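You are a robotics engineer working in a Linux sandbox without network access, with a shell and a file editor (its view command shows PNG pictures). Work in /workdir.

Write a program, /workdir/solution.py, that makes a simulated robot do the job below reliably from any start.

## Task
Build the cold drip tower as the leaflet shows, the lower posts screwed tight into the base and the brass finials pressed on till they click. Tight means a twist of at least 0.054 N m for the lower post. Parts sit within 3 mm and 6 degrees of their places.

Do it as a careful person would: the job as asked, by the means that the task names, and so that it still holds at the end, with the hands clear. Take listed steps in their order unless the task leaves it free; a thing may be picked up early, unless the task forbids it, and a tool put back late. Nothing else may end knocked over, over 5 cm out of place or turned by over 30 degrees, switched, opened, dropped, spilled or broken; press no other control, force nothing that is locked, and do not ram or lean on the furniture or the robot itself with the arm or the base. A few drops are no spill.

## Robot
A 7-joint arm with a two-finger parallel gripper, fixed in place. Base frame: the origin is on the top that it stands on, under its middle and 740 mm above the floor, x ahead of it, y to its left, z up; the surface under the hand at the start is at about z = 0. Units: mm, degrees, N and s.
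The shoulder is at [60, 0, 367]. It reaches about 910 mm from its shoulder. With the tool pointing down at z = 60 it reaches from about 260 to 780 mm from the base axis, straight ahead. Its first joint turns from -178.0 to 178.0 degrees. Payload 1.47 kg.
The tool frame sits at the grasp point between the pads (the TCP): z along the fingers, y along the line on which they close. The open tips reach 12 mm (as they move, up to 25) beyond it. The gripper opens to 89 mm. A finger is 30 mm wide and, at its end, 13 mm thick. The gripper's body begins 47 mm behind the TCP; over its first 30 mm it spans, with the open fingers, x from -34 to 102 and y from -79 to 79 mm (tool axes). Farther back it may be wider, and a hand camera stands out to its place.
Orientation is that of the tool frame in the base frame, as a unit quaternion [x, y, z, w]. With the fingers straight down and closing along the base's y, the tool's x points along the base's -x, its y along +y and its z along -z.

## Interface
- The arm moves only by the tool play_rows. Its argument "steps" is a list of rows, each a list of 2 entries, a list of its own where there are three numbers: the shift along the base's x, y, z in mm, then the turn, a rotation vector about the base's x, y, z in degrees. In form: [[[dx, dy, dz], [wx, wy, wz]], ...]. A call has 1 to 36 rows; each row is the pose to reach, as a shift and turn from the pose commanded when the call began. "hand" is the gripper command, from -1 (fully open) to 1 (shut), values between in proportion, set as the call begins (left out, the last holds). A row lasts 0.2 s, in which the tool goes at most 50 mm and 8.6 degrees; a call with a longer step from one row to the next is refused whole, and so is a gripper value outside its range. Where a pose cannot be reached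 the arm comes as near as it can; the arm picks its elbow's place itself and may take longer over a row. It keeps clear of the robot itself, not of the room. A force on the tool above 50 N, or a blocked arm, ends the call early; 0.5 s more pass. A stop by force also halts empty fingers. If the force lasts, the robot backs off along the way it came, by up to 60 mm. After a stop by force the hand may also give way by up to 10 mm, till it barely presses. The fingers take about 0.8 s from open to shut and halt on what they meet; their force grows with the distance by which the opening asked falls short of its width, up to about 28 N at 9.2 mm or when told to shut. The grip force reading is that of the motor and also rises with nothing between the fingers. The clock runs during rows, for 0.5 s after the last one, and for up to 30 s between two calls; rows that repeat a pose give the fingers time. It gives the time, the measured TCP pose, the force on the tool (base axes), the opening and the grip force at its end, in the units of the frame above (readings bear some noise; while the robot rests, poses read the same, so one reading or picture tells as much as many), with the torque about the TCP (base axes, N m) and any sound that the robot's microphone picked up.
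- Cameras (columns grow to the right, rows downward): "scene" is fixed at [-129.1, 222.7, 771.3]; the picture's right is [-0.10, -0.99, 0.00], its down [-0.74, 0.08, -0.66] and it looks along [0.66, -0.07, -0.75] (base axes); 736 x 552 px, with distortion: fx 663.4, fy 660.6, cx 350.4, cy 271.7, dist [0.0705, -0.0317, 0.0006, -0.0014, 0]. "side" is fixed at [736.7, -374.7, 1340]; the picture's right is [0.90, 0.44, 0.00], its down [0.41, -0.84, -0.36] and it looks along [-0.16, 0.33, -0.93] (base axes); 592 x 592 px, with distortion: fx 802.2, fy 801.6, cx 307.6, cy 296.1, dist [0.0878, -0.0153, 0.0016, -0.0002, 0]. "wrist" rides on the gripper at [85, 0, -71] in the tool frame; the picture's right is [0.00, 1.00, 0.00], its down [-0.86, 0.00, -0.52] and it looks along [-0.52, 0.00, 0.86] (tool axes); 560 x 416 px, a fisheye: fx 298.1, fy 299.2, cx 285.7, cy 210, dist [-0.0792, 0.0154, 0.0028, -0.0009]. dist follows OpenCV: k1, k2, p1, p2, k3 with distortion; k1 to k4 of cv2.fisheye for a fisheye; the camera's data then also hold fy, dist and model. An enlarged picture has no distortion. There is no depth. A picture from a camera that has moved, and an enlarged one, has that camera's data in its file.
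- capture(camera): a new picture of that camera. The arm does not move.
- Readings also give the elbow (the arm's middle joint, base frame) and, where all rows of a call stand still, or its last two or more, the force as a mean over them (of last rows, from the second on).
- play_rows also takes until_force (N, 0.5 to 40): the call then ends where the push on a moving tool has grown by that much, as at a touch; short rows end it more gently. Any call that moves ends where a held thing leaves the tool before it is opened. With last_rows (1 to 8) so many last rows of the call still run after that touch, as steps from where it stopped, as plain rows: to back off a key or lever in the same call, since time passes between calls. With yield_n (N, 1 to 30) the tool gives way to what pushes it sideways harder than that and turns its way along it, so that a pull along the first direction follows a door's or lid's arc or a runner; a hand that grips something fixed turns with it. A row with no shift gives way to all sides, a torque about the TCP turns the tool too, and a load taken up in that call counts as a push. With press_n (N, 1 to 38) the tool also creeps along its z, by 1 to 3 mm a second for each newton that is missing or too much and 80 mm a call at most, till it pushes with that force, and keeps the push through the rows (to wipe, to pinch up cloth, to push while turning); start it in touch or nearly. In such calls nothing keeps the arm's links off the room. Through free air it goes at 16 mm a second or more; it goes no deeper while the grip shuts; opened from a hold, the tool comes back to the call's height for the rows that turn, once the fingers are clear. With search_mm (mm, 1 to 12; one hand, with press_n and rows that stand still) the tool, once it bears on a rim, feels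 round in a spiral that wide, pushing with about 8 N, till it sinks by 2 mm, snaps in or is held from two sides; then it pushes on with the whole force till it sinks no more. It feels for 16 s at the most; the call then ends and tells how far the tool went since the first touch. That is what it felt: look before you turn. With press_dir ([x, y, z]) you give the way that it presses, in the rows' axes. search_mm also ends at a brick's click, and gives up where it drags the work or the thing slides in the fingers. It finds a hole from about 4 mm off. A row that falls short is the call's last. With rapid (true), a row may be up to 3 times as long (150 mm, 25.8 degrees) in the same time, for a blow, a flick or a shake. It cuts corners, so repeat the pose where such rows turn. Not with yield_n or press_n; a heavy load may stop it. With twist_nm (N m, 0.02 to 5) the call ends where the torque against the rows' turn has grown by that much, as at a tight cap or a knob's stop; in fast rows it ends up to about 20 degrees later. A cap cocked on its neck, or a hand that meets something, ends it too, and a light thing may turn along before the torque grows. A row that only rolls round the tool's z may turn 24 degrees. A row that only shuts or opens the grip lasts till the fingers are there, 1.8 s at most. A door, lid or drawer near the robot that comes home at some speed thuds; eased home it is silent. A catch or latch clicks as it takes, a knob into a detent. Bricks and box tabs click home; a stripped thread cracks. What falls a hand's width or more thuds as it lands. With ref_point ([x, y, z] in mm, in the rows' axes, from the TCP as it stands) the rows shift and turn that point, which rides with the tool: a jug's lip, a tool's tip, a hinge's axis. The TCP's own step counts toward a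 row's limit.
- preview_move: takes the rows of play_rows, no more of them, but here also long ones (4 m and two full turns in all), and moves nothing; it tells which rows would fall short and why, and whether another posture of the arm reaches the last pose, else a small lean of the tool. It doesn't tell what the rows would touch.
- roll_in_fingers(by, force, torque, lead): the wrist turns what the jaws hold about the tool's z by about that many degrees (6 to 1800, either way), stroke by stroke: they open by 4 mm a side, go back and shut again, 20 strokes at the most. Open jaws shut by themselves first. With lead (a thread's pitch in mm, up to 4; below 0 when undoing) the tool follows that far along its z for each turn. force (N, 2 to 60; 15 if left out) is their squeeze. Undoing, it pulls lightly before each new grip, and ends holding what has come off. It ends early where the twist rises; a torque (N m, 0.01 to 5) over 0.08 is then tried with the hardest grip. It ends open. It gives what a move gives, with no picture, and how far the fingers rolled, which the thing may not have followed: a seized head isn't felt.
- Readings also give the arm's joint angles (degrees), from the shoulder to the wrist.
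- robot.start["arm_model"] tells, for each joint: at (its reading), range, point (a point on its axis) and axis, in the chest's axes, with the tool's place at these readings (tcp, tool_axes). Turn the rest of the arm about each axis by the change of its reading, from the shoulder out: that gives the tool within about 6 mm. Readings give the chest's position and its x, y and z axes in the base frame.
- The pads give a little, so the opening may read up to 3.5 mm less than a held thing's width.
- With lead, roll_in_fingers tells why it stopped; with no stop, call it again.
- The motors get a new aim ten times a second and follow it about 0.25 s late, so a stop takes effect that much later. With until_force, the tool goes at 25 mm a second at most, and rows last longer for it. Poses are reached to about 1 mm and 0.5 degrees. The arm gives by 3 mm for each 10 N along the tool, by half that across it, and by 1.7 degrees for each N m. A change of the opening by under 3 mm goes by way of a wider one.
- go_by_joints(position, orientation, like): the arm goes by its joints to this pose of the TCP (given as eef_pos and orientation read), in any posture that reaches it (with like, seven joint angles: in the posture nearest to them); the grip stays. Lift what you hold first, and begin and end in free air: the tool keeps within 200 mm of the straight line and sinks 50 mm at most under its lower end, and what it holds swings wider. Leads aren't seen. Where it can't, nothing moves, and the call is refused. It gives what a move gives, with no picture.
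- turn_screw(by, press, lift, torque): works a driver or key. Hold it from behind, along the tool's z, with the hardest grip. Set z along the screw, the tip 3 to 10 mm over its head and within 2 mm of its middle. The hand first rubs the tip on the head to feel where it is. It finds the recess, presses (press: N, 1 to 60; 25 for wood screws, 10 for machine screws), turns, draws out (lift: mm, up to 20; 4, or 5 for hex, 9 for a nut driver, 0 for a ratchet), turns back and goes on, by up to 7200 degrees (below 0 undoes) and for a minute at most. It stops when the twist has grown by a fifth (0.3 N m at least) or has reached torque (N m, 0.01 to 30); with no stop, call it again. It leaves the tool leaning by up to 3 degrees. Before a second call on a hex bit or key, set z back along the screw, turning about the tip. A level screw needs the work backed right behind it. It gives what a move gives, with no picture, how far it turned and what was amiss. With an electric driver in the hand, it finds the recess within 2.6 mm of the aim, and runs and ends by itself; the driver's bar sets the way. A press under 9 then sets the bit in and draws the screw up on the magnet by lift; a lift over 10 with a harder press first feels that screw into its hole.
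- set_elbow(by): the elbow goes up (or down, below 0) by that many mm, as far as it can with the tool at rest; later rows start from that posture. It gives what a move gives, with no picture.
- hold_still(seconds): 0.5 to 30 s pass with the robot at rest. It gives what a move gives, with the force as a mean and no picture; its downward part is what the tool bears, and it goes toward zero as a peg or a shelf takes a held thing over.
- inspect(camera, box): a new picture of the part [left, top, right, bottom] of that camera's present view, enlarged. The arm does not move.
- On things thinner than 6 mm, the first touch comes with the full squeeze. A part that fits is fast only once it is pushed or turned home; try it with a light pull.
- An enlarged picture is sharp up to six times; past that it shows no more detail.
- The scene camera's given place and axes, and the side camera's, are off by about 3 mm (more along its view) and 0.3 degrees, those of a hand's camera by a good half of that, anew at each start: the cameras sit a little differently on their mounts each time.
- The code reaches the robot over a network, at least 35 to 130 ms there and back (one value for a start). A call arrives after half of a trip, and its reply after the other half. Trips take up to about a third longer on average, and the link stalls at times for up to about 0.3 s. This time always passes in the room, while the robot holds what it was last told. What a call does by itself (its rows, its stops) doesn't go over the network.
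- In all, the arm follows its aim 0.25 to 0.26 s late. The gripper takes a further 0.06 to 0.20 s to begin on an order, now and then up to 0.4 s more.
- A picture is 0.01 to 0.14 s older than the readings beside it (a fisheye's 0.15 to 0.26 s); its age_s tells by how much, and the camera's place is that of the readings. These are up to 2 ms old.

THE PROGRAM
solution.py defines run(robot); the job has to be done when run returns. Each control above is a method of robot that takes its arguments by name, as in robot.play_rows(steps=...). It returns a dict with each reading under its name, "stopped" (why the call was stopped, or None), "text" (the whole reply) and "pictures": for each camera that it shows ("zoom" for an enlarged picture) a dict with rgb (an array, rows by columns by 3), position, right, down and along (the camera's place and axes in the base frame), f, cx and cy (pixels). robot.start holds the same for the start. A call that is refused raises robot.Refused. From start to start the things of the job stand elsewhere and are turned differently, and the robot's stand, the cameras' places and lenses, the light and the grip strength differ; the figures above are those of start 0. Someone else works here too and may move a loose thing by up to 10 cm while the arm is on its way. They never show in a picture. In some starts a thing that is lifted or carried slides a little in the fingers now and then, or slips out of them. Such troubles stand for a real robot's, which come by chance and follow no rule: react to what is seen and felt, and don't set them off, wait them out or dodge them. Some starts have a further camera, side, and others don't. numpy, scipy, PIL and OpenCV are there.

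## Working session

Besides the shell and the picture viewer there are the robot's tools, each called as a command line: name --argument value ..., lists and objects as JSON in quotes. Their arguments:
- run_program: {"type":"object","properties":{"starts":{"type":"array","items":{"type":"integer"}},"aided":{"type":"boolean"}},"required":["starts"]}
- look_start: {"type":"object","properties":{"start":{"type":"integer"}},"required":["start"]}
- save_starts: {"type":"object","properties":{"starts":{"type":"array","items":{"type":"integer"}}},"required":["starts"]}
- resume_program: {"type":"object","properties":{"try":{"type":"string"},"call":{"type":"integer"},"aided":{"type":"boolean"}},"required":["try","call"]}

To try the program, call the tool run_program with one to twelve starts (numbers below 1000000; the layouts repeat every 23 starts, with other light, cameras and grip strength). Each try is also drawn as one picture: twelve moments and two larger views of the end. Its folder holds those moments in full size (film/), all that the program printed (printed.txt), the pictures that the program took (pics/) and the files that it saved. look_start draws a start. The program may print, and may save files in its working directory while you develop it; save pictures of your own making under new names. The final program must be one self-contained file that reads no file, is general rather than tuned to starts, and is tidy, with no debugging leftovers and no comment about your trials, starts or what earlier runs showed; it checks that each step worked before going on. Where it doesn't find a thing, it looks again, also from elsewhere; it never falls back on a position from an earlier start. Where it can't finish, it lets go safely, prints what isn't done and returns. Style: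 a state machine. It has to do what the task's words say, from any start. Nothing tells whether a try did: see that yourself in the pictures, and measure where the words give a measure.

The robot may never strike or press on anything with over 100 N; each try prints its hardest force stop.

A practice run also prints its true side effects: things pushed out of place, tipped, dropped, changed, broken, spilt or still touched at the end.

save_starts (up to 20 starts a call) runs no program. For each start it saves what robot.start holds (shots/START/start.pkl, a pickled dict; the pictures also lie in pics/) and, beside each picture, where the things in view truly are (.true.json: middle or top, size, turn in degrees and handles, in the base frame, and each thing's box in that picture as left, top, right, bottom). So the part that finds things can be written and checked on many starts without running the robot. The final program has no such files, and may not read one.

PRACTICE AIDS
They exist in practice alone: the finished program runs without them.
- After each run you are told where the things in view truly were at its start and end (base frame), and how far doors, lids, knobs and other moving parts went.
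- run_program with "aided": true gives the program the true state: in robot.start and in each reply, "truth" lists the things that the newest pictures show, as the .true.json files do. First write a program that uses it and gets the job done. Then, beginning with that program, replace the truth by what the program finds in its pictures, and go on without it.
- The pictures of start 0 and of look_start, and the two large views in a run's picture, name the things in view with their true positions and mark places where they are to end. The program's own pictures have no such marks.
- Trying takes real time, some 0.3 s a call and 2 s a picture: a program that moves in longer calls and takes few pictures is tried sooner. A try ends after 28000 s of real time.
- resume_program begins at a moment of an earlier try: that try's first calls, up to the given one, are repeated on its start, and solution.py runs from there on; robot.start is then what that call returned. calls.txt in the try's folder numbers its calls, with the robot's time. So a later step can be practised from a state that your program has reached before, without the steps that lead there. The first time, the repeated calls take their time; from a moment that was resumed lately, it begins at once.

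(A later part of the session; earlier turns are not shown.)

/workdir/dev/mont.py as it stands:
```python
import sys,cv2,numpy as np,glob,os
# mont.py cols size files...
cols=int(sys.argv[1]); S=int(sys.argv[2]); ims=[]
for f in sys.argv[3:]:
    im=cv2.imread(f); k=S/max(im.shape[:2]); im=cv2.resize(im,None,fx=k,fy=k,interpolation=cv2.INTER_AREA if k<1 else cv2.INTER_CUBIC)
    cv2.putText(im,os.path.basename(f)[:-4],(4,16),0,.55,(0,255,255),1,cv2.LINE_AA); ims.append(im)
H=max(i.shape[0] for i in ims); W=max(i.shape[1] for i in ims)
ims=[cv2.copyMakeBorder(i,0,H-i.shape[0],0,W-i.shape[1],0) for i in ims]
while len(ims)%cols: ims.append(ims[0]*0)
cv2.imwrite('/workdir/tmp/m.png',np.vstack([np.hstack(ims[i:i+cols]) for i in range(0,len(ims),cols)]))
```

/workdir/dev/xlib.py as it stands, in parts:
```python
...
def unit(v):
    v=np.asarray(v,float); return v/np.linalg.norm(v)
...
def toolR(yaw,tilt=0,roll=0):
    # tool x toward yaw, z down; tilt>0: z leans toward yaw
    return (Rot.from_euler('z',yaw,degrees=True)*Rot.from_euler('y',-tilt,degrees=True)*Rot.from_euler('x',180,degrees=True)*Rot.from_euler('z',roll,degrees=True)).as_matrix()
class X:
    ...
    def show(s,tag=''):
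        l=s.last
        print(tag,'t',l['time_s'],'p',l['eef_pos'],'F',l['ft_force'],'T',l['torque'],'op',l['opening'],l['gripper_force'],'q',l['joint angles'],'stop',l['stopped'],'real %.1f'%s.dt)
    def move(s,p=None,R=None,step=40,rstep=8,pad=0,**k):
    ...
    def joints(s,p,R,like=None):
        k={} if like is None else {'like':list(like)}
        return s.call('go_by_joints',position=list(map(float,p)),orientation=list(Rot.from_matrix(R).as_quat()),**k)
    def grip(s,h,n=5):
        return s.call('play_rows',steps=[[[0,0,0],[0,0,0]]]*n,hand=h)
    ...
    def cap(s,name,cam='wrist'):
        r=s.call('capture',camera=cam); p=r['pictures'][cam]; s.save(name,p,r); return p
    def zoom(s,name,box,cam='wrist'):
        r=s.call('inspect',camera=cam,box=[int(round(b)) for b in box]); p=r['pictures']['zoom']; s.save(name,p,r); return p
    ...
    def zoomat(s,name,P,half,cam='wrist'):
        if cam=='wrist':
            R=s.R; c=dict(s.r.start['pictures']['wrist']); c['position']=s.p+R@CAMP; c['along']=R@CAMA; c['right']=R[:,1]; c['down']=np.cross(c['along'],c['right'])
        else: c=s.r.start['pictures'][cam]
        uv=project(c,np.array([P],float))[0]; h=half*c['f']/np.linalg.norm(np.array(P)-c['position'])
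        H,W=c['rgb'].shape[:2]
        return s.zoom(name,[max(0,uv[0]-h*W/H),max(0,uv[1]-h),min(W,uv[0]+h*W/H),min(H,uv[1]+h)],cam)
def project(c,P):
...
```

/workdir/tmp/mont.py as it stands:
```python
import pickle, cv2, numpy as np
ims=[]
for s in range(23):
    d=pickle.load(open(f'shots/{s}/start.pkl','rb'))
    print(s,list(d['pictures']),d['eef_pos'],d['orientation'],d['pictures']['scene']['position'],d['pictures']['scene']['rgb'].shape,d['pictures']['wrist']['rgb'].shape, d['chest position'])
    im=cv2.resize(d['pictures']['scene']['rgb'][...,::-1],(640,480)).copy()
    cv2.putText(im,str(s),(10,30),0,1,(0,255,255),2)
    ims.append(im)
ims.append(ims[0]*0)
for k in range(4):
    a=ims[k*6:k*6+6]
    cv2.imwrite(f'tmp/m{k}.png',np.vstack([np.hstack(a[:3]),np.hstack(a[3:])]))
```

run_program --starts '[21]' --aided true

```text
start 21: the program crashed; ended at 42 s after 32 calls; force stops 0; side effects: none; picture: runs/005_start21/film.png
truly, at the start (base frame, mm): upper post middle [575.0, 193.0, 62.0], turned 0.0 degrees; upper post middle [625.0, 193.0, 62.0], turned 0.0 degrees; upper post middle [675.0, 193.0, 62.0], turned 0.0 degrees; wide holed shelf middle [250.0, 11.0, 30.0], turned 0.0 degrees; narrow holed shelf middle [830.0, 11.0, 30.0], turned 0.0 degrees; small glass carafe middle [361.0, -22.0, 46.0], turned 0.0 degrees; grounds glass middle [330.0, 132.0, 44.0], turned -73.0 degrees; ceramic filter middle [218.0, 235.0, 34.0], turned 120.0 degrees; drip spreader middle [310.0, 241.0, 23.0], turned 97.0 degrees; brass drip valve middle [659.0, -38.0, 35.0], turned 106.0 degrees; water glass middle [638.0, 287.0, 43.0], turned -157.0 degrees; walnut tower lid middle [865.0, 184.0, 27.0], turned -94.0 degrees; lower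 post middle [405.0, 193.0, 76.0], turned 0.0 degrees; brass finial middle [766.0, 108.0, 24.0], turned -70.0 degrees; lower post middle [455.0, 193.0, 76.0], turned 0.0 degrees; brass finial middle [428.0, 112.0, 24.0], turned -57.0 degrees
truly, at the end (base frame, mm): upper post middle [575.0, 193.0, 62.0], turned 0.0 degrees; upper post middle [625.0, 193.0, 62.0], turned 0.0 degrees; upper post middle [675.0, 193.0, 62.0], turned 0.0 degrees; wide holed shelf middle [250.0, 11.0, 30.0], turned 0.0 degrees; narrow holed shelf middle [830.0, 11.0, 30.0], turned 0.0 degrees; small glass carafe middle [353.0, -17.0, 46.0], turned 46.0 degrees; grounds glass middle [330.0, 132.0, 44.0], turned -73.0 degrees; ceramic filter middle [218.0, 235.0, 34.0], turned 120.0 degrees; drip spreader middle [310.0, 241.0, 23.0], turned 97.0 degrees; brass drip valve middle [659.0, -38.0, 35.0], turned 106.0 degrees; water glass middle [638.0, 287.0, 43.0], turned -157.0 degrees; walnut tower lid middle [865.0, 184.0, 27.0], turned -94.0 degrees; lower post middle [405.0, 193.0, 76.0], turned 0.0 degrees; brass finial middle [766.0, 108.0, 24.0], turned -70.0 degrees; lower post middle [455.0, 193.0, 76.0], turned 0.0 degrees; brass finial middle [428.0, 112.0, 24.0], turned -57.0 degrees
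8.8 0.1 q [15.8, 56.4, -14.7, 131.6, 3.9, -80.6, 13.7] stop stopped in row 11: the arm was blocked (hand on something outside); the commanded pose is now the measured one real 7.6
lid t 32.6 p [655.1, 79.5, 157.7] F [-0.1, 0.5, 0.2] T [-0.02, -0.02, -0.01] op 88.8 0.0 q [19.8, 61.9, -11.2, 121.4, 7.9, -83.2, 10.8] stop stopped in row 4: the arm was blocked (forearm on something outside); the commanded pose is now the measured one real 3.2
water t 35.2 p [465.5, 222.6, 176.8] F [0.1, 0.4, -0.1] T [0.01, 0.01, -0.02] op 88.8 0.0 q [37.9, 49.9, -0.4, 150.9, 17.2, -94.8, 6.4] stop None real 6.2
valve t 37.8 p [482.0, -4.2, 122.0] F [-0.1, 0.0, -0.5] T [0.03, -0.01, 0.02] op 88.8 0.0 q [65.6, 91.0, -32.4, 147.4, 50.6, -84.0, 64.2] stop None real 5.5
base t 38.9 p [447.3, 9.0, 128.0] F [0.6, -0.9, 0.7] T [-0.04, 0.01, -0.01] op 88.8 0.0 q [72.6, 92.3, -29.7, 153.9, 53.4, -84.7, 70.0] stop None real 3.1
upper t 40.3 p [483.9, 122.6, 165.9] F [0.7, -0.2, 0.2] T [0.01, -0.03, -0.01] op 88.8 0.1 q [83.8, 102.5, -49.7, 150.6, 35.9, -93.3, 83.0] stop None real 1.8
lower t 41.1 p [467.1, 112.3, 165.4] F [-0.9, -0.6, -0.6] T [-0.01, -0.03, -0.01] op 88.8 0.2 q [89.5, 117.3, -50.8, 152.1, 41.6, -94.8, 97.7] stop None real 1.2
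finial t 42.0 p [466.2, 112.3, 164.1] F [-0.5, 0.1, 0.3] T [0.01, -0.03, -0.07] op 88.8 0.0 q [89.5, 117.1, -50.4, 152.0, 42.0, -94.8, 97.4] stop None real 1.1
Traceback (most recent call last):
  File "solution.py", line 87, in run
    x.move(p,R); x.show(name); x.zoomat('p_'+name,tg,half)
                               ~~~~~~~~^^^^^^^^^^^^^^^^^^^
  File "solution.py", line 55, in zoomat
    return s.zoom(name,[max(0,uv[0]-h*W/H),max(0,uv[1]-h),min(W,uv[0]+h*W/H),min(H,uv[1]+h)],cam)
           ~~~~~~^^^^^^^^^^^^^^^^^^^^^^^^^^^^^^^^^^^^^^^^^^^^^^^^^^^^^^^^^^^^^^^^^^^^^^^^^^^^^^^^
  File "solution.py", line 46, in zoom
    r=s.call('inspect',camera=cam,box=[int(round(b)) for b in box]); p=r['pictures']['zoom']; s.save(name,p,r); return p
  File "solution.py", line 19, in call
    r=getattr(s.r,name)(**k)
Refused: 418 is not a number from 0 to 416
```

```bash
cd /workdir; d=runs/005_start21; head -12 $d/printed.txt | cut -c1-250; ls $d; python3 dev/mont.py 3 640 $d/g*.png
```

```text
mid t 3.3 p [419.2, 1.5, 332.1] F [-0.2, 0.4, 0.6] T [0.01, -0.02, 0.01] op 88.5 0.0 q [31.2, -24.5, -27.5, 137.2, -12.2, 65.3, -169.1] stop None real 3.0
mid t 6.4 p [419.1, -14.6, 330.2] F [0.1, 0.2, 1.0] T [-0.01, -0.04, 0.03] op 88.5 0.1 q [125.8, -115.2, -35.9, 127.3, -78.4, 147.4, -175.3] stop None real 3.2
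g t 7.2 p [418.5, -14.2, 329.7] F [0.5, 0.2, -0.7] T [0.04, 0.04, -0.01] op 88.5 0.2 q [126.6, -115.8, -35.2, 127.7, -78.9, 148.2, -175.5] stop None real 1.7
grip t 8.7 p [418.5, -14.4, 329.9] F [-0.5, -0.6, -0.4] T [0.01, 0.02, 0.0] op 88.5 0.1 q [126.6, -115.7, -35.2, 127.7, -78.9, 148.2, -175.5] stop None real 1.4
grip t 10.8 p [418.5, -14.4, 329.9] F [0.1, -0.1, 0.0] T [0.01, 0.01, 0.04] op 58.8 0.0 q [126.6, -115.7, -35.2, 127.7, -78.9, 148.2, -175.5] stop None real 1.9
grip t 12.8 p [418.5, -14.4, 329.8] F [-0.7, -0.4, 0.5] T [-0.02, 0.01, 0.04] op 30.0 0.0 q [126.6, -115.7, -35.2, 127.7, -78.9, 148.2, -175.5] stop None real 1.8
grip t 15.1 p [418.5, -14.4, 329.8] F [-0.1, -0.6, 0.8] T [0.01, 0.0, -0.04] op 0.0 22.9 q [126.6, -115.7, -35.2, 127.7, -78.9, 148.2, -175.5] stop None real 2.3
g2 t 20.9 p [399.2, -59.1, 299.7] F [0.8, 0.0, -0.4] T [0.03, -0.05, 0.0] op 0.0 23.2 q [51.0, -88.9, -57.1, 174.7, -101.6, 76.2, -15.8] stop None real 5.6
mid t 26.2 p [420.0, -21.3, 331.5] F [0.2, 0.9, 0.5] T [0.0, 0.02, 0.03] op 88.8 0.0 q [80.8, -62.6, -60.3, 132.8, -50.5, 90.4, 41.1] stop None real 3.0
narrow t 31.3 p [626.7, 9.5, 151.7] F [-0.5, -0.3, 0.0] T [-0.05, 0.01, -0.01] op 88.8 0.1 q [15.8, 56.4, -14.7, 131.6, 3.9, -80.6, 13.7] stop stopped in row 11: the arm was blocked (hand on something outside); the commanded pose is now the measured 
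lid t 32.6 p [655.1, 79.5, 157.7] F [-0.1, 0.5, 0.2] T [-0.02, -0.02, -0.01] op 88.8 0.0 q [19.8, 61.9, -11.2, 121.4, 7.9, -83.2, 10.8] stop stopped in row 4: the arm was blocked (forearm on something outside); the commanded pose is now the measured 
water t 35.2 p [465.5, 222.6, 176.8] F [0.1, 0.4, -0.1] T [0.01, 0.01, -0.02] op 88.8 0.0 q [37.9, 49.9, -0.4, 150.9, 17.2, -94.8, 6.4] stop None real 6.2
calls.txt
film
film.png
g+0.33.pkl
g+0.33.png
g+1.00.pkl
g+1.00.png
g-0.33.pkl
g-0.33.png
g-1.00.pkl
g-1.00.png
gs.pkl
gs.png
gs2.pkl
gs2.png
p_base.pkl
p_base.png
p_lid.pkl
p_lid.png
p_lower.pkl
p_lower.png
p_narrow.pkl
p_narrow.png
p_upper.pkl
p_upper.png
p_valve.pkl
p_valve.png
p_water.pkl
p_water.png
pics
printed.txt
solution.py
```

View /workdir/tmp/m.png

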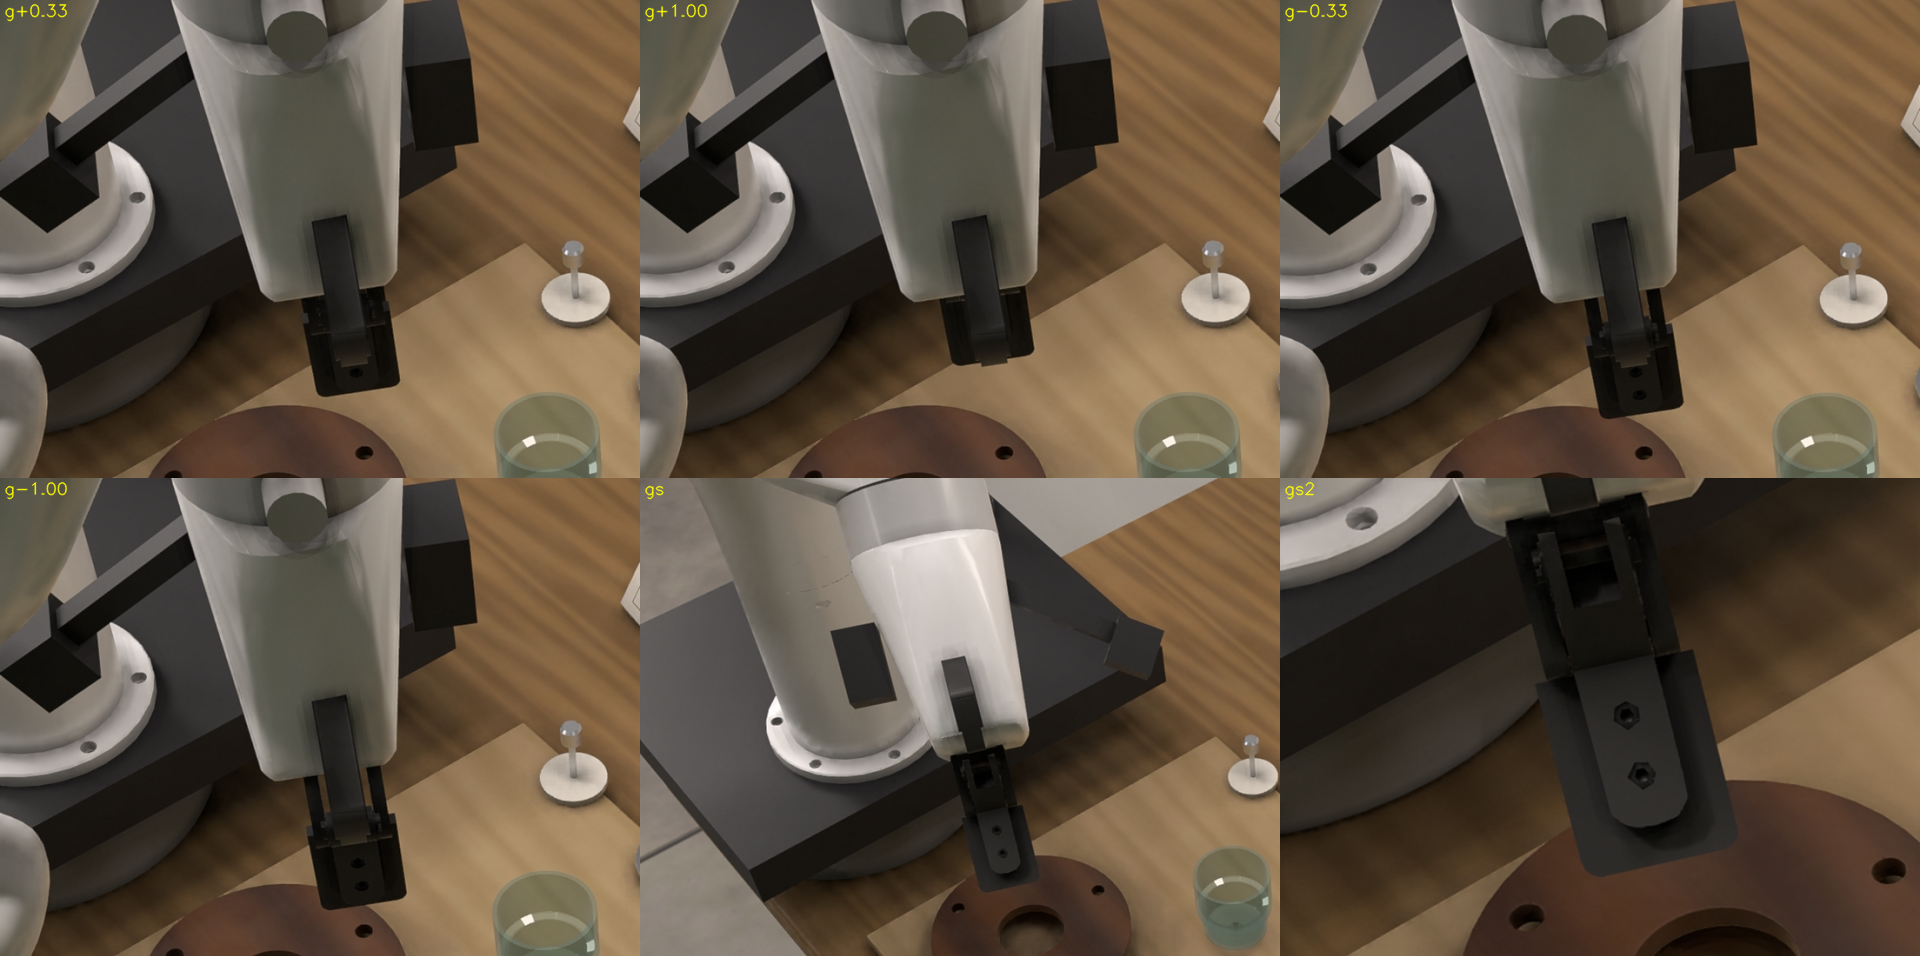

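```bash
cd /workdir; d=runs/005_start21; python3 dev/mont.py 3 560 $d/p_{narrow,lid,water,valve,base,upper}.png
```

```text
(no output)
```

View /workdir/tmp/m.png

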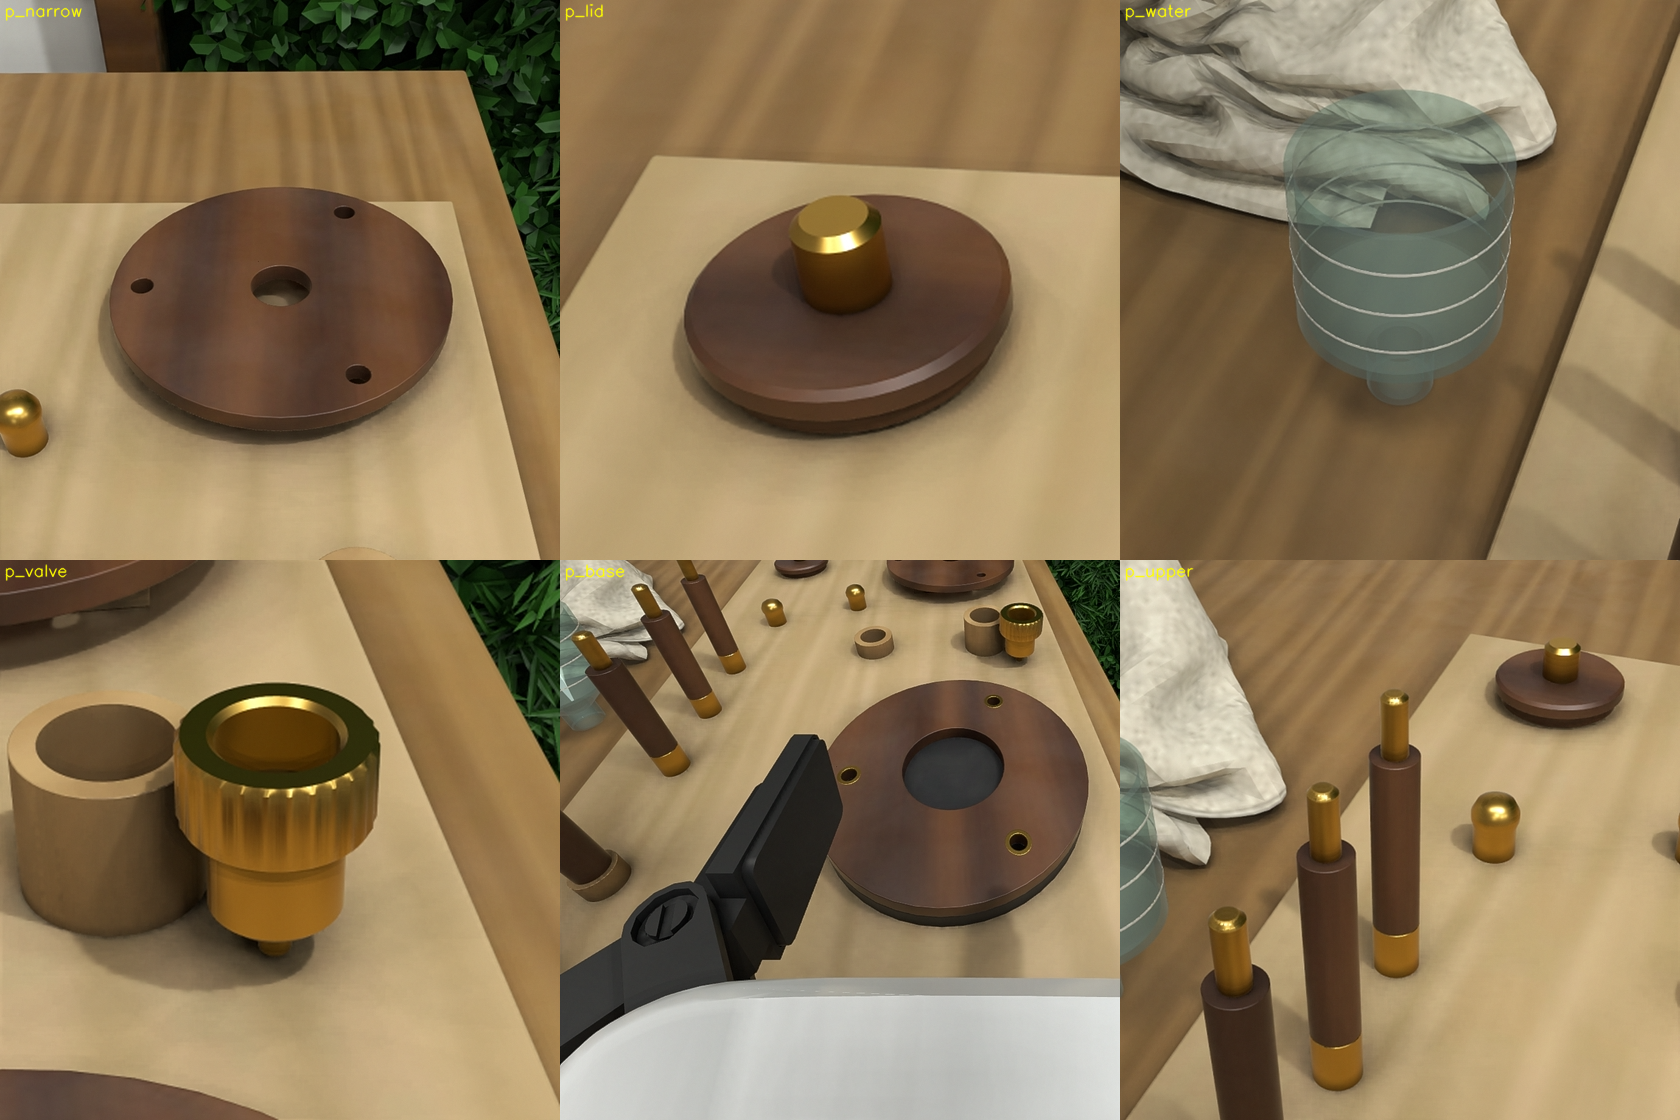

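```bash
cd /workdir; cat > dev/kin.py <<'E'
import numpy as np
from scipy.spatial.transform import Rotation as Rot
SH=np.array([60.,0,367])
UP=(52.5,293.); FO=(-77.5,342.5); HA=(76.,246.8)
QLO=np.array([-175,-116,-175,-3,-175,-95,-175.]); QHI=np.array([175,118,175,181,175,178,175.])
def rz(a): return Rot.from_euler('z',a,degrees=True).as_matrix()
def ry(a): return Rot.from_euler('y',a,degrees=True).as_matrix()
def fk(q):
    R3=rz(q[0])@ry(q[1])@rz(q[2]); E=SH+R3@[UP[0],0,UP[1]]
    R4=R3@ry(q[3]); W=E+R4@[FO[0],0,FO[1]]
    R6=R4@rz(q[4])@ry(q[5]); p=W+R6@[-HA[0],0,HA[1]]
    return p,R6@rz(q[6]+180),E,W
def postures(p,R,step=2.):
    q7=np.repeat(np.radians(np.arange(-170,170.1,step)),2); sg=np.tile([1,-1],len(q7)//2)
    z=R[:,2]; u=np.cos(q7)[:,None]*R[:,0]-np.sin(q7)[:,None]*R[:,1]
    W=p-HA[1]*z-HA[0]*u; d=np.linalg.norm(W-SH,axis=1); n=(W-SH)/d[:,None]
    a,b=np.hypot(*UP),np.hypot(*FO); ta,tb=np.arctan2(*UP),np.arctan2(*FO)
    with np.errstate(invalid='ignore'):
        bend=np.arccos((d*d-a*a-b*b)/(2*a*b)); q4=bend+ta-tb
        gam=np.arccos((d*d+b*b-a*a)/(2*d*b))-tb
        A,B=n@z,np.sum(n*u,1)
        q6=np.arctan2(B,A)+sg*np.arccos(np.cos(gam)/np.hypot(A,B))
    q6=(q6+np.pi/2+.5)%(2*np.pi)-np.pi/2-.5
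    f=np.cos(q6)[:,None]*z+np.sin(q6)[:,None]*u
    y4=np.cross(n,f)/np.sin(gam)[:,None]; x4=np.cross(y4,f)
    E=W-FO[0]*x4-FO[1]*f
    z3=np.cos(q4)[:,None]*f-np.sin(q4)[:,None]*x4
    a6=np.cross(u,z); q5=np.arctan2(-np.sum(a6*x4,1),np.sum(a6*y4,1))
    s=np.where(np.sum(np.cross([0,0,1.],z3)*y4,1)>=0,1,-1)
    q2=s*np.arccos(np.clip(z3[:,2],-1,1)); q1=np.arctan2(s*z3[:,1],s*z3[:,0])
    y2=np.stack([-np.sin(q1),np.cos(q1),0*q1],1); x2=np.cross(y2,z3)
    q3=np.arctan2(-np.sum(y4*x2,1),np.sum(y4*y2,1))
    Q=np.degrees(np.stack([q1,q2,q3,q4,q5,q6,q7],1))
    ok=np.all((Q>QLO+3)&(Q<QHI-3),1)
    return Q[ok],E[ok],W[ok]
if __name__=='__main__':
    import pickle
    np.set_printoptions(precision=1,suppress=True,linewidth=150)
    for s in range(0,23,3):
        d=pickle.load(open(f'/workdir/shots/{s}/start.pkl','rb'))
        p,R,E,W=fk(d['joint angles']); print(p-d['eef_pos'],E-d['elbow'],Rot.from_matrix(R@Rot.from_quat(d['orientation']).as_matrix().T).as_rotvec(degrees=True),d['joint angles'])
        Q,E,W=postures(p,R); k=np.argmax(E[:,2]); print('   ',len(Q),Q[k],max(np.abs(fk(q)[0]-p).max() for q in Q))
    import glob
    for f in glob.glob('/workdir/runs/005*/*.pkl'):
        d=pickle.load(open(f,'rb'))['state']; p,R,E,W=fk(d['joint angles']); print(p-d['eef_pos'],end=' ')
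E
python3 dev/kin.py; d=runs/005_start21; python3 - <<'E'
import cv2,pickle
d=pickle.load(open('/workdir/shots/16/start.pkl','rb'))['pictures']['scene']
print({k:v for k,v in d.items() if k!='rgb'})
cv2.imwrite('/workdir/tmp/m.png',cv2.resize(d['rgb'][...,::-1],None,fx=2,fy=2,interpolation=cv2.INTER_CUBIC))
E
```

```text
[ 0.7 -0.5 -0.1] [ 0.3 -1.3  0. ] [ 0.  -0.  -0.1] [46.7, 4.0, 5.8, 116.4, -0.5, 59.6, -127.2]
    82 [  59.6    4.    -7.4  116.4    0.6   59.6 -128. ] 4.547473508864641e-12
[ 0.  -0.1  0.4] [1.7 0.4 1.6] [-0.  0.  0.] [-100.1, -53.8, 67.7, 126.1, 48.6, 84.2, 128.6]
    98 [-14.1 -12.3   2.4 130.2   0.5  62.1 168. ] 1.3073986337985843e-12
[-0.3 -0.1 -0.3] [-2.2  0.6 -1.2] [0. 0. 0.] [70.0, -32.2, -67.1, 131.4, -32.4, 66.2, -159.1]
    99 [-30.4 -12.   24.  133.2   5.8  58.  170. ] 6.821210263296962e-13
[-0.1 -0.1 -0. ] [ 1.9 -0.4 -0.3] [ 0.  -0.  -0.1] [-65.6, -7.3, 3.2, 124.2, 0.5, 63.1, 117.4]
    93 [-60.2  -7.3  -2.  124.2  -0.2  63.1 118. ] 1.2505552149377763e-12
[ 0.2 -0.3  0.2] [-1.  -4.9  0.4] [ 0.   0.  -0.1] [19.5, 6.5, 17.0, 119.1, -2.3, 54.7, -142.2]
    78 [  36.8    6.2   -0.8  119.1    0.1   54.7 -144. ] 5.684341886080801e-13
[-0.2 -0.1 -0.2] [ 2.4 -2.   2.6] [-0.  -0.   0.1] [57.1, -18.7, 7.0, 140.5, 2.6, 58.1, -117.7]
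    102 [  62.8  -18.6    1.6  140.5    0.6   58.1 -116. ] 5.115907697472721e-13
[-0.2 -0.6  0.1] [-0.5 -0.1 -1.7] [-0.   0.  -0.1] [-28.8, 3.6, 2.1, 117.6, -0.2, 58.8, 153.5]
    78 [-37.5   3.7  11.  117.6  -0.9  58.8 154. ] 3.0127011996228248e-12
[-0.1 -0.2  0. ] [1.  1.8 1.8] [ 0.   0.  -0.1] [53.6, -4.0, 6.0, 134.4, 0.6, 49.6, -120.7]
    101 [  63.6   -4.    -3.9  134.4   -0.3   49.6 -120. ] 4.376943252282217e-12
[0.1 0.  0.2] [ 0.2 -0.4  0.3] [0.  0.  0.3] [-0.1 -0.6  0.1] [0.  0.  0.3] [0.  0.  0.4] [ 0.1  0.1 -0.1] [0.4 0.1 0.3] [0.1 0.  0.2] [ 0.2  0.6 -0. ] [-0.1  0.2 -0. ] [-0.4  0.3 -0.1] [0.  0.  0.4] {'position': array([ 220. , -650. ,  755.8]), 'right': array([ 0.8706, -0.4919,  0.    ]), 'down': array([-0.2415, -0.4274, -0.8712]), 'along': array([ 0.4286,  0.7585, -0.4909]), 'f': 307.8, 'cx': 350.4, 'cy': 271.7, 'fy': 306.5, 'dist': array([ 0.0705, -0.0317,  0.0006, -0.0014,  0.    ]), 'model': 'radial', 'age_s': 0.114}
```

View /workdir/tmp/m.png

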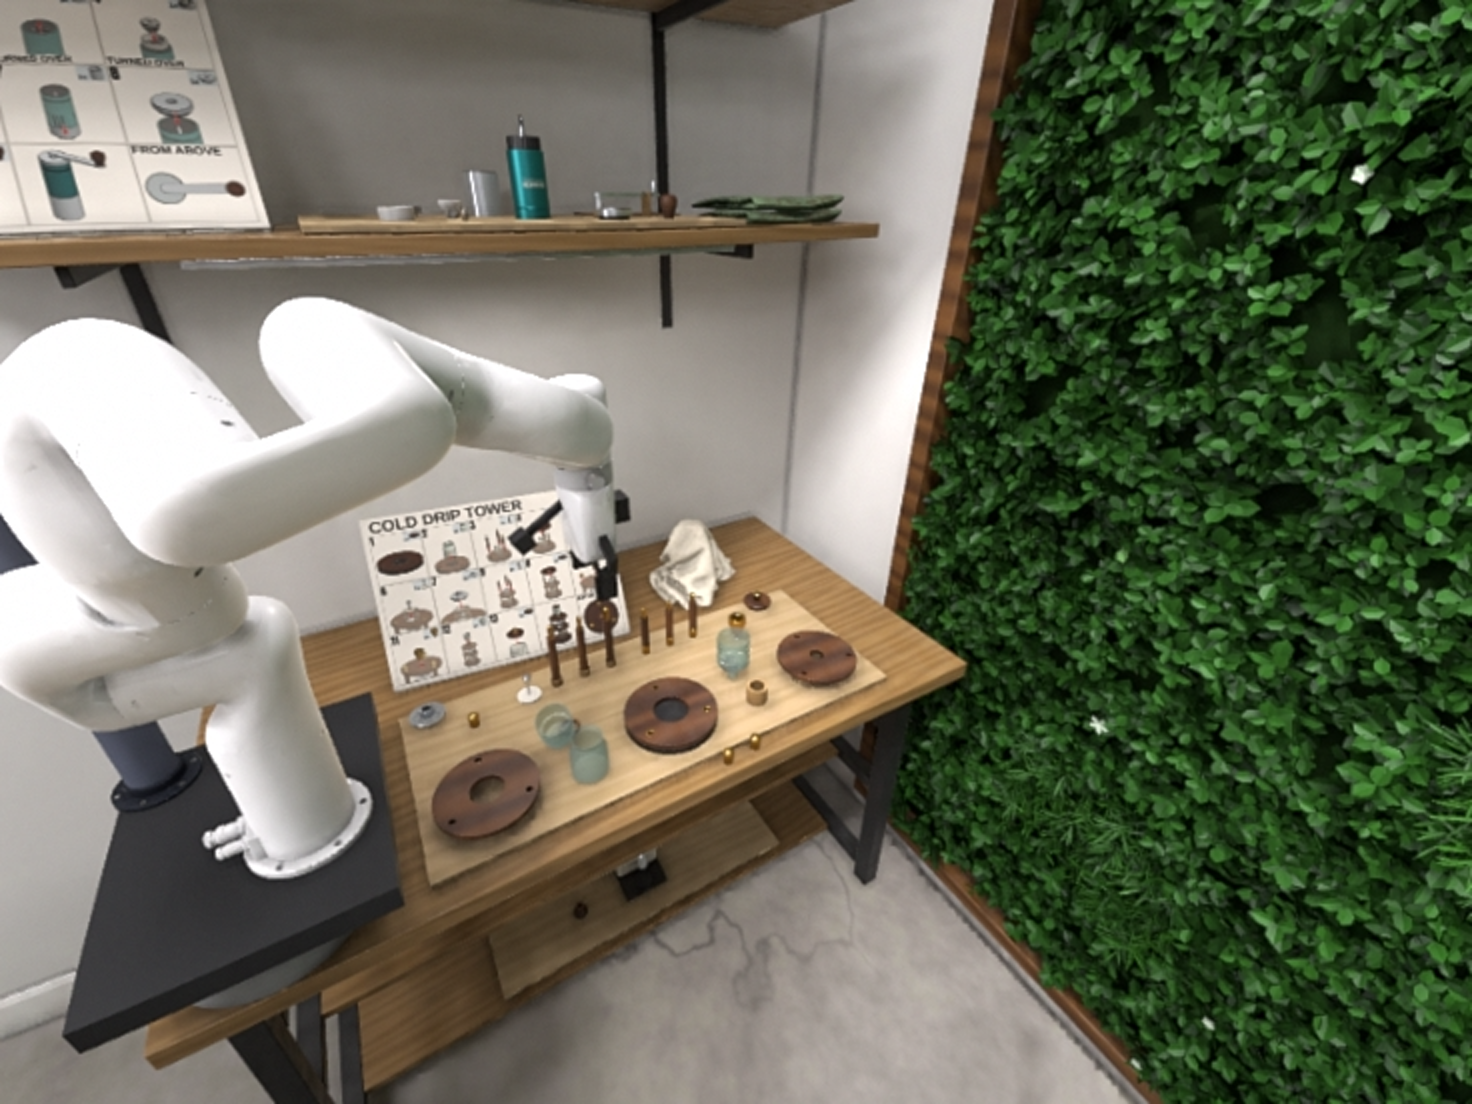

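```bash
cd /workdir; cat > dev/geo.py <<'E'
import numpy as np,cv2,pickle,sys
sys.path.insert(0,'/workdir/dev')
from xlib import project
def ray(c,uv):
    uv=np.array(uv,float).reshape(-1,1,2); K=np.array([[c['f'],0,c['cx']],[0,c.get('fy',c['f']),c['cy']],[0,0,1]])
    m=c.get('model')
    xy=(cv2.fisheye.undistortPoints(uv,K,c['dist']) if m=='fisheye' else cv2.undistortPoints(uv,K,c['dist'] if m else None)).reshape(-1,2)
    d=np.c_[xy,np.ones(len(xy))]@np.array([c['right'],c['down'],c['along']])
    return d/np.linalg.norm(d,axis=1)[:,None]
def hit(c,uv,val,ax=2):
    d=ray(c,uv); return c['position']+d*((val-c['position'][ax])/d[:,ax])[:,None]
def start(s): return pickle.load(open(f'/workdir/shots/{s}/start.pkl','rb'))
def ortho(c,z,x0,x1,y0,y1,res=1):
    X,Y=np.meshgrid(np.arange(x0,x1,res),np.arange(y1,y0,-res))
    uv=project(c,np.stack([X,Y,0*X+z],-1)).astype(np.float32)
    return cv2.remap(c['rgb'],uv[...,0],uv[...,1],cv2.INTER_LINEAR)
E
python3 - <<'E'
import sys; sys.path.insert(0,'dev')
from geo import *
c=start(16)['pictures']['scene']
h=lambda uv,v,ax=2: hit(c,np.array(uv)/2-.25,v,ax)
for y in (200,250,280,310): print(y,h([(878,225),(878,237),(0,238),(0,268),(400,228),(400,253)],y,1).round(0).tolist())
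print('plate',h([(372,693),(403,883),(63,1037),(155,785)],100))
print('table',h([(966,663),(757,515),(148,1050)],0))
print('board',h([(885,675),(792,592),(400,720),(432,879)],12))
print('leaf',h([(394,691),(629,633)],0), h([(360,519)],246,0))
E
```

```text
200 [[1029.0, 200.0, 709.0], [1033.0, 200.0, 692.0], [-11.0, 200.0, 715.0], [-20.0, 200.0, 691.0], [315.0, 200.0, 718.0], [310.0, 200.0, 693.0]]
250 [[1077.0, 250.0, 706.0], [1080.0, 250.0, 688.0], [-25.0, 250.0, 713.0], [-35.0, 250.0, 687.0], [321.0, 250.0, 716.0], [315.0, 250.0, 690.0]]
280 [[1105.0, 280.0, 705.0], [1109.0, 280.0, 686.0], [-33.0, 280.0, 712.0], [-43.0, 280.0, 685.0], [324.0, 280.0, 715.0], [318.0, 280.0, 687.0]]
310 [[1134.0, 310.0, 703.0], [1138.0, 310.0, 684.0], [-41.0, 310.0, 710.0], [-52.0, 310.0, 683.0], [328.0, 310.0, 713.0], [321.0, 310.0, 685.0]]
plate [[ 140.79  208.71  100.  ]
 [ 144.62 -130.01  100.  ]
 [-133.37 -133.89  100.  ]
 [-103.42  162.82  100.  ]]
table [[1084.08 -112.83    0.  ]
 [1091.56  583.48    0.  ]
 [-108.36 -110.3     0.  ]]
board [[919.32 -75.12  12.  ]
 [935.39 218.2   12.  ]
 [162.85 233.24  12.  ]
 [165.55 -72.83  12.  ]]
leaf [[161.29 326.13   0.  ]
 [577.23 273.58   0.  ]] [[  246.   -1429.68  1096.75]]
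```

```bash
cd /workdir; sed -n '1,/^if __name__/p' dev/kin.py | grep -v '^if __name__' > dev/kin0.py; cat > dev/x2.py <<'E'
def tip(o): return 12+np.sqrt(55**2-(35.465-(88.9-o)/2)**2)-42.04
def hand(o): return float(np.clip(1-2*o/88.9,-1,1))
def bestq(p,R):
    Q,E,W=postures(np.array(p,float),R)
    k=np.argmin(np.abs(Q[:,2])+.5*np.abs(Q[:,4])); return Q[k]
def goto(x,p,R):
    q=bestq(p,R); x.joints(p,R,like=q); return q
def ctr(x,name,near=None):
    T=[t for t in x.truth if t['name']==name]
    if near is not None: T.sort(key=lambda t:np.linalg.norm(np.array(t['centre'][:2])-near[:2]))
    return np.array(T[0]['centre'])
E
cat > dev/e3.py <<'E'
def run(robot):
    x=X(robot); x.truth=robot.start['truth']
    x.move([420,50,300]); x.show('mid')
    print(goto(x,[450,0,300],toolR(0,0))); x.show('mid')
    x.zoom('arm_side',[0,0,592,592],'side'); x.cap('arm_scene','scene')
    c=robot.start['pictures']['scene']; P=np.array([600,-120,400.])
    v=unit(c['position']-P); zt=unit(np.array([0,0,-1.])-v*(-v[2]))
    R1=np.array([v,np.cross(zt,v),zt]).T
    R2=R1@rz(90)
    print(goto(x,P,R1)); x.show('g')
    for h in (-1,0,.7):
        x.grip(h); x.show('grip'); x.zoomat('g%+.1f'%h,x.p-40*x.R[:,2],75,'scene')
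    x.zoomat('gt',x.p,35,'scene'); x.zoomat('gall',x.p-140*x.R[:,2],190,'scene')
    x.move(P,R2); x.show('g2'); x.zoomat('gs',x.p-140*x.R[:,2],190,'scene'); x.zoomat('gs2',x.p-50*x.R[:,2]+30*x.R[:,0],90,'scene')
    for name,near,w,depth,yaw,half in [('small glass carafe',None,56,30,0,55),('grounds glass',None,54,14,60,50),('ceramic filter',None,10,9,60,35),('drip spreader',None,20,8,0,35),
            ('brass finial',(428,112),18,10,0,25),('lower post',(405,193),15,40,0,80),('upper post',(675,193),15,40,0,70),('brass drip valve',None,34,10,-90,35),('water glass',None,58,14,90,60)]:
        C=ctr(x,name,None if near is None else np.array(near)); top=[t for t in x.truth if t['name']==name][0]['size'][2]/2+C[2]; hh=2*(top-C[2])
        g=np.array([C[0],C[1],top-depth+tip(w)])
        print(goto(x,[C[0],C[1],260],toolR(yaw,0))); x.move([C[0],C[1],260],toolR(yaw,0),hand=hand(w+14))
        x.move(g+[0,0,15]); x.move(g,toolR(yaw,0),step=8); x.move(g,toolR(yaw,0)); x.grip(1); x.show(name)
        x.move([C[0],C[1],260]); x.show(' lifted')
        n=name.split()[-1] if not name.endswith(('glass','post')) else name.split()[0]
        x.zoom('h_'+n,[170,170,400,400])
        goto(x,P,R2); x.zoomat('s_'+n,x.p+(g[2]-C[2])*x.R[:,2],half,'scene')
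        goto(x,P,R1@ry(35)); x.zoomat('u_'+n,x.p+(g[2]-C[2])*x.R[:,2],half,'scene')
        goto(x,[C[0],C[1],260],toolR(yaw,0)); x.move([C[0],C[1],260],toolR(yaw,0)); x.move(g+[0,0,20],toolR(yaw,0)); x.move(g+[0,0,.3],toolR(yaw,0),step=6); x.show(' back'); x.grip(hand(w+14)); x.move([C[0],C[1],260])
    goto(x,[500,-150,380],toolR(0,0))
    goto(x,[500,-100,420],toolR(70,100)); x.show('up'); x.cap('room0'); x.cap('arm2','side')
    goto(x,[600,-20,500],toolR(70,100)); x.show('up'); x.cap('room1')
E
cat dev/xlib.py dev/kin0.py dev/x2.py dev/e3.py > solution.py; python3 -c "
exec(open('solution.py').read())
print(bestq([500,-100,420],toolR(70,100)),bestq([600,-20,500],toolR(70,100)),bestq([638,287,260],toolR(90,0)))"
```

```text
[ -56.35   20.04   11.16  116.6    75.52  112.3  -136.  ] [ 148.69 -112.73   -4.     72.84  106.27  -85.78  140.  ] [ 27.18  38.34  -1.14  73.84   0.76  67.83 -64.  ]
```

run_program --starts '[21]' --aided true

```text
start 21: the program crashed; ended at 37 s after 27 calls; force stops 0; side effects: dt carafe is still touched; picture: runs/006_start21/film.png
truly, at the start (base frame, mm): upper post middle [575.0, 193.0, 62.0], turned 0.0 degrees; upper post middle [625.0, 193.0, 62.0], turned 0.0 degrees; upper post middle [675.0, 193.0, 62.0], turned 0.0 degrees; wide holed shelf middle [250.0, 11.0, 30.0], turned 0.0 degrees; narrow holed shelf middle [830.0, 11.0, 30.0], turned 0.0 degrees; small glass carafe middle [361.0, -22.0, 46.0], turned 0.0 degrees; grounds glass middle [330.0, 132.0, 44.0], turned -73.0 degrees; ceramic filter middle [218.0, 235.0, 34.0], turned 120.0 degrees; drip spreader middle [310.0, 241.0, 23.0], turned 97.0 degrees; brass drip valve middle [659.0, -38.0, 35.0], turned 106.0 degrees; water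 glass middle [638.0, 287.0, 43.0], turned -157.0 degrees; walnut tower lid middle [865.0, 184.0, 27.0], turned -94.0 degrees; lower post middle [405.0, 193.0, 76.0], turned 0.0 degrees; brass finial middle [766.0, 108.0, 24.0], turned -70.0 degrees; lower post middle [455.0, 193.0, 76.0], turned 0.0 degrees; brass finial middle [428.0, 112.0, 24.0], turned -57.0 degrees
truly, at the end (base frame, mm): upper post middle [575.0, 193.0, 62.0], turned 0.0 degrees; upper post middle [625.0, 193.0, 62.0], turned 0.0 degrees; upper post middle [675.0, 193.0, 62.0], turned 0.0 degrees; wide holed shelf middle [250.0, 11.0, 30.0], turned 0.0 degrees; narrow holed shelf middle [830.0, 11.0, 30.0], turned 0.0 degrees; small glass carafe middle [618.0, -129.0, 385.0], turned -116.0 degrees; grounds glass middle [330.0, 132.0, 44.0], turned -73.0 degrees; ceramic filter middle [218.0, 235.0, 34.0], turned 120.0 degrees; drip spreader middle [310.0, 241.0, 23.0], turned 97.0 degrees; brass drip valve middle [659.0, -38.0, 35.0], turned 106.0 degrees; water glass middle [638.0, 287.0, 43.0], turned -157.0 degrees; walnut tower lid middle [865.0, 184.0, 27.0], turned -94.0 degrees; lower post middle [405.0, 193.0, 76.0], turned 0.0 degrees; brass finial middle [766.0, 108.0, 24.0], turned -70.0 degrees; lower post middle [455.0, 193.0, 76.0], turned 0.0 degrees; brass finial middle [428.0, 112.0, 24.0], turned -57.0 degrees
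real 3.3
[ -0.   -13.42   0.   135.7    0.    57.72   0.  ]
mid t 7.1 p [449.5, 0.6, 300.1] F [0.1, 0.1, 1.0] T [0.0, -0.04, 0.03] op 88.5 0.1 q [2.2, -13.5, -1.9, 135.8, -0.6, 57.7, 0.7] stop None real 4.8
[-19.24  -8.55   2.51 133.24 -70.35   7.51  76.  ]
g t 10.3 p [599.9, -119.5, 399.8] F [0.5, 0.2, -0.6] T [0.04, 0.04, -0.01] op 88.5 0.2 q [-21.6, -8.7, 4.9, 133.3, -69.9, 7.5, 75.9] stop None real 2.9
grip t 11.9 p [599.9, -119.5, 399.9] F [-0.5, -0.6, -0.4] T [0.01, 0.02, 0.0] op 88.5 0.1 q [-21.6, -8.7, 4.9, 133.3, -69.9, 7.5, 75.9] stop None real 1.5
grip t 14.2 p [600.2, -120.0, 399.8] F [-1.0, -0.5, -0.4] T [0.01, 0.01, -0.03] op 43.9 0.1 q [-21.7, -8.6, 4.9, 133.3, -69.9, 7.4, 75.8] stop None real 1.8
grip t 16.3 p [600.2, -120.0, 399.8] F [-0.1, 0.0, -0.1] T [0.0, 0.0, -0.01] op 12.6 0.1 q [-21.7, -8.6, 4.9, 133.3, -69.9, 7.4, 75.8] stop None real 1.7
g2 t 19.7 p [599.6, -120.1, 399.7] F [-0.4, 0.2, 0.2] T [-0.05, -0.03, 0.02] op 12.6 0.0 q [-29.0, -8.8, 11.7, 133.7, -68.5, 6.1, 164.9] stop None real 2.4
[ -3.81 -28.83  -0.37 155.46  -0.22  53.36  -4.  ]
small glass carafe t 30.5 p [361.1, -21.3, 71.5] F [0.2, 0.1, 0.5] T [-0.02, 0.0, 0.0] op 56.2 27.5 q [-3.6, 9.8, -0.2, 162.3, 1.5, 7.8, -5.7] stop None real 5.1
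 lifted t 32.2 p [359.8, -22.1, 260.3] F [0.5, -0.2, -1.0] T [0.0, -0.01, 0.0] op 56.2 27.6 q [-3.5, -29.2, -0.7, 155.7, -0.3, 53.5, -4.4] stop None real 4.1
Traceback (most recent call last):
  File "solution.py", line 137, in run
    goto(x,P,R1@ry(35)); x.zoomat('u_'+n,x.p+(g[2]-C[2])*x.R[:,2],half,'scene')
    ~~~~^^^^^^^^^^^^^^^
  File "solution.py", line 108, in goto
    q=bestq(p,R); x.joints(p,R,like=q); return q
                  ~~~~~~~~^^^^^^^^^^^^
  File "solution.py", line 37, in joints
    return s.call('go_by_joints',position=list(map(float,p)),orientation=list(Rot.from_matrix(R).as_quat()),**k)
           ~~~~~~^^^^^^^^^^^^^^^^^^^^^^^^^^^^^^^^^^^^^^^^^^^^^^^^^^^^^^^^^^^^^^^^^^^^^^^^^^^^^^^^^^^^^^^^^^^^^^^
  File "solution.py", line 19, in call
    r=getattr(s.r,name)(**k)
Refused: it found no way there; nothing moved
```

```bash
cd /workdir; d=runs/006_start21; python3 dev/mont.py 3 660 $d/{arm_side,arm_scene,g-1.0,g+0.0,g+0.7,gt,gall,gs,gs2}.png
```

```text
(no output)
```

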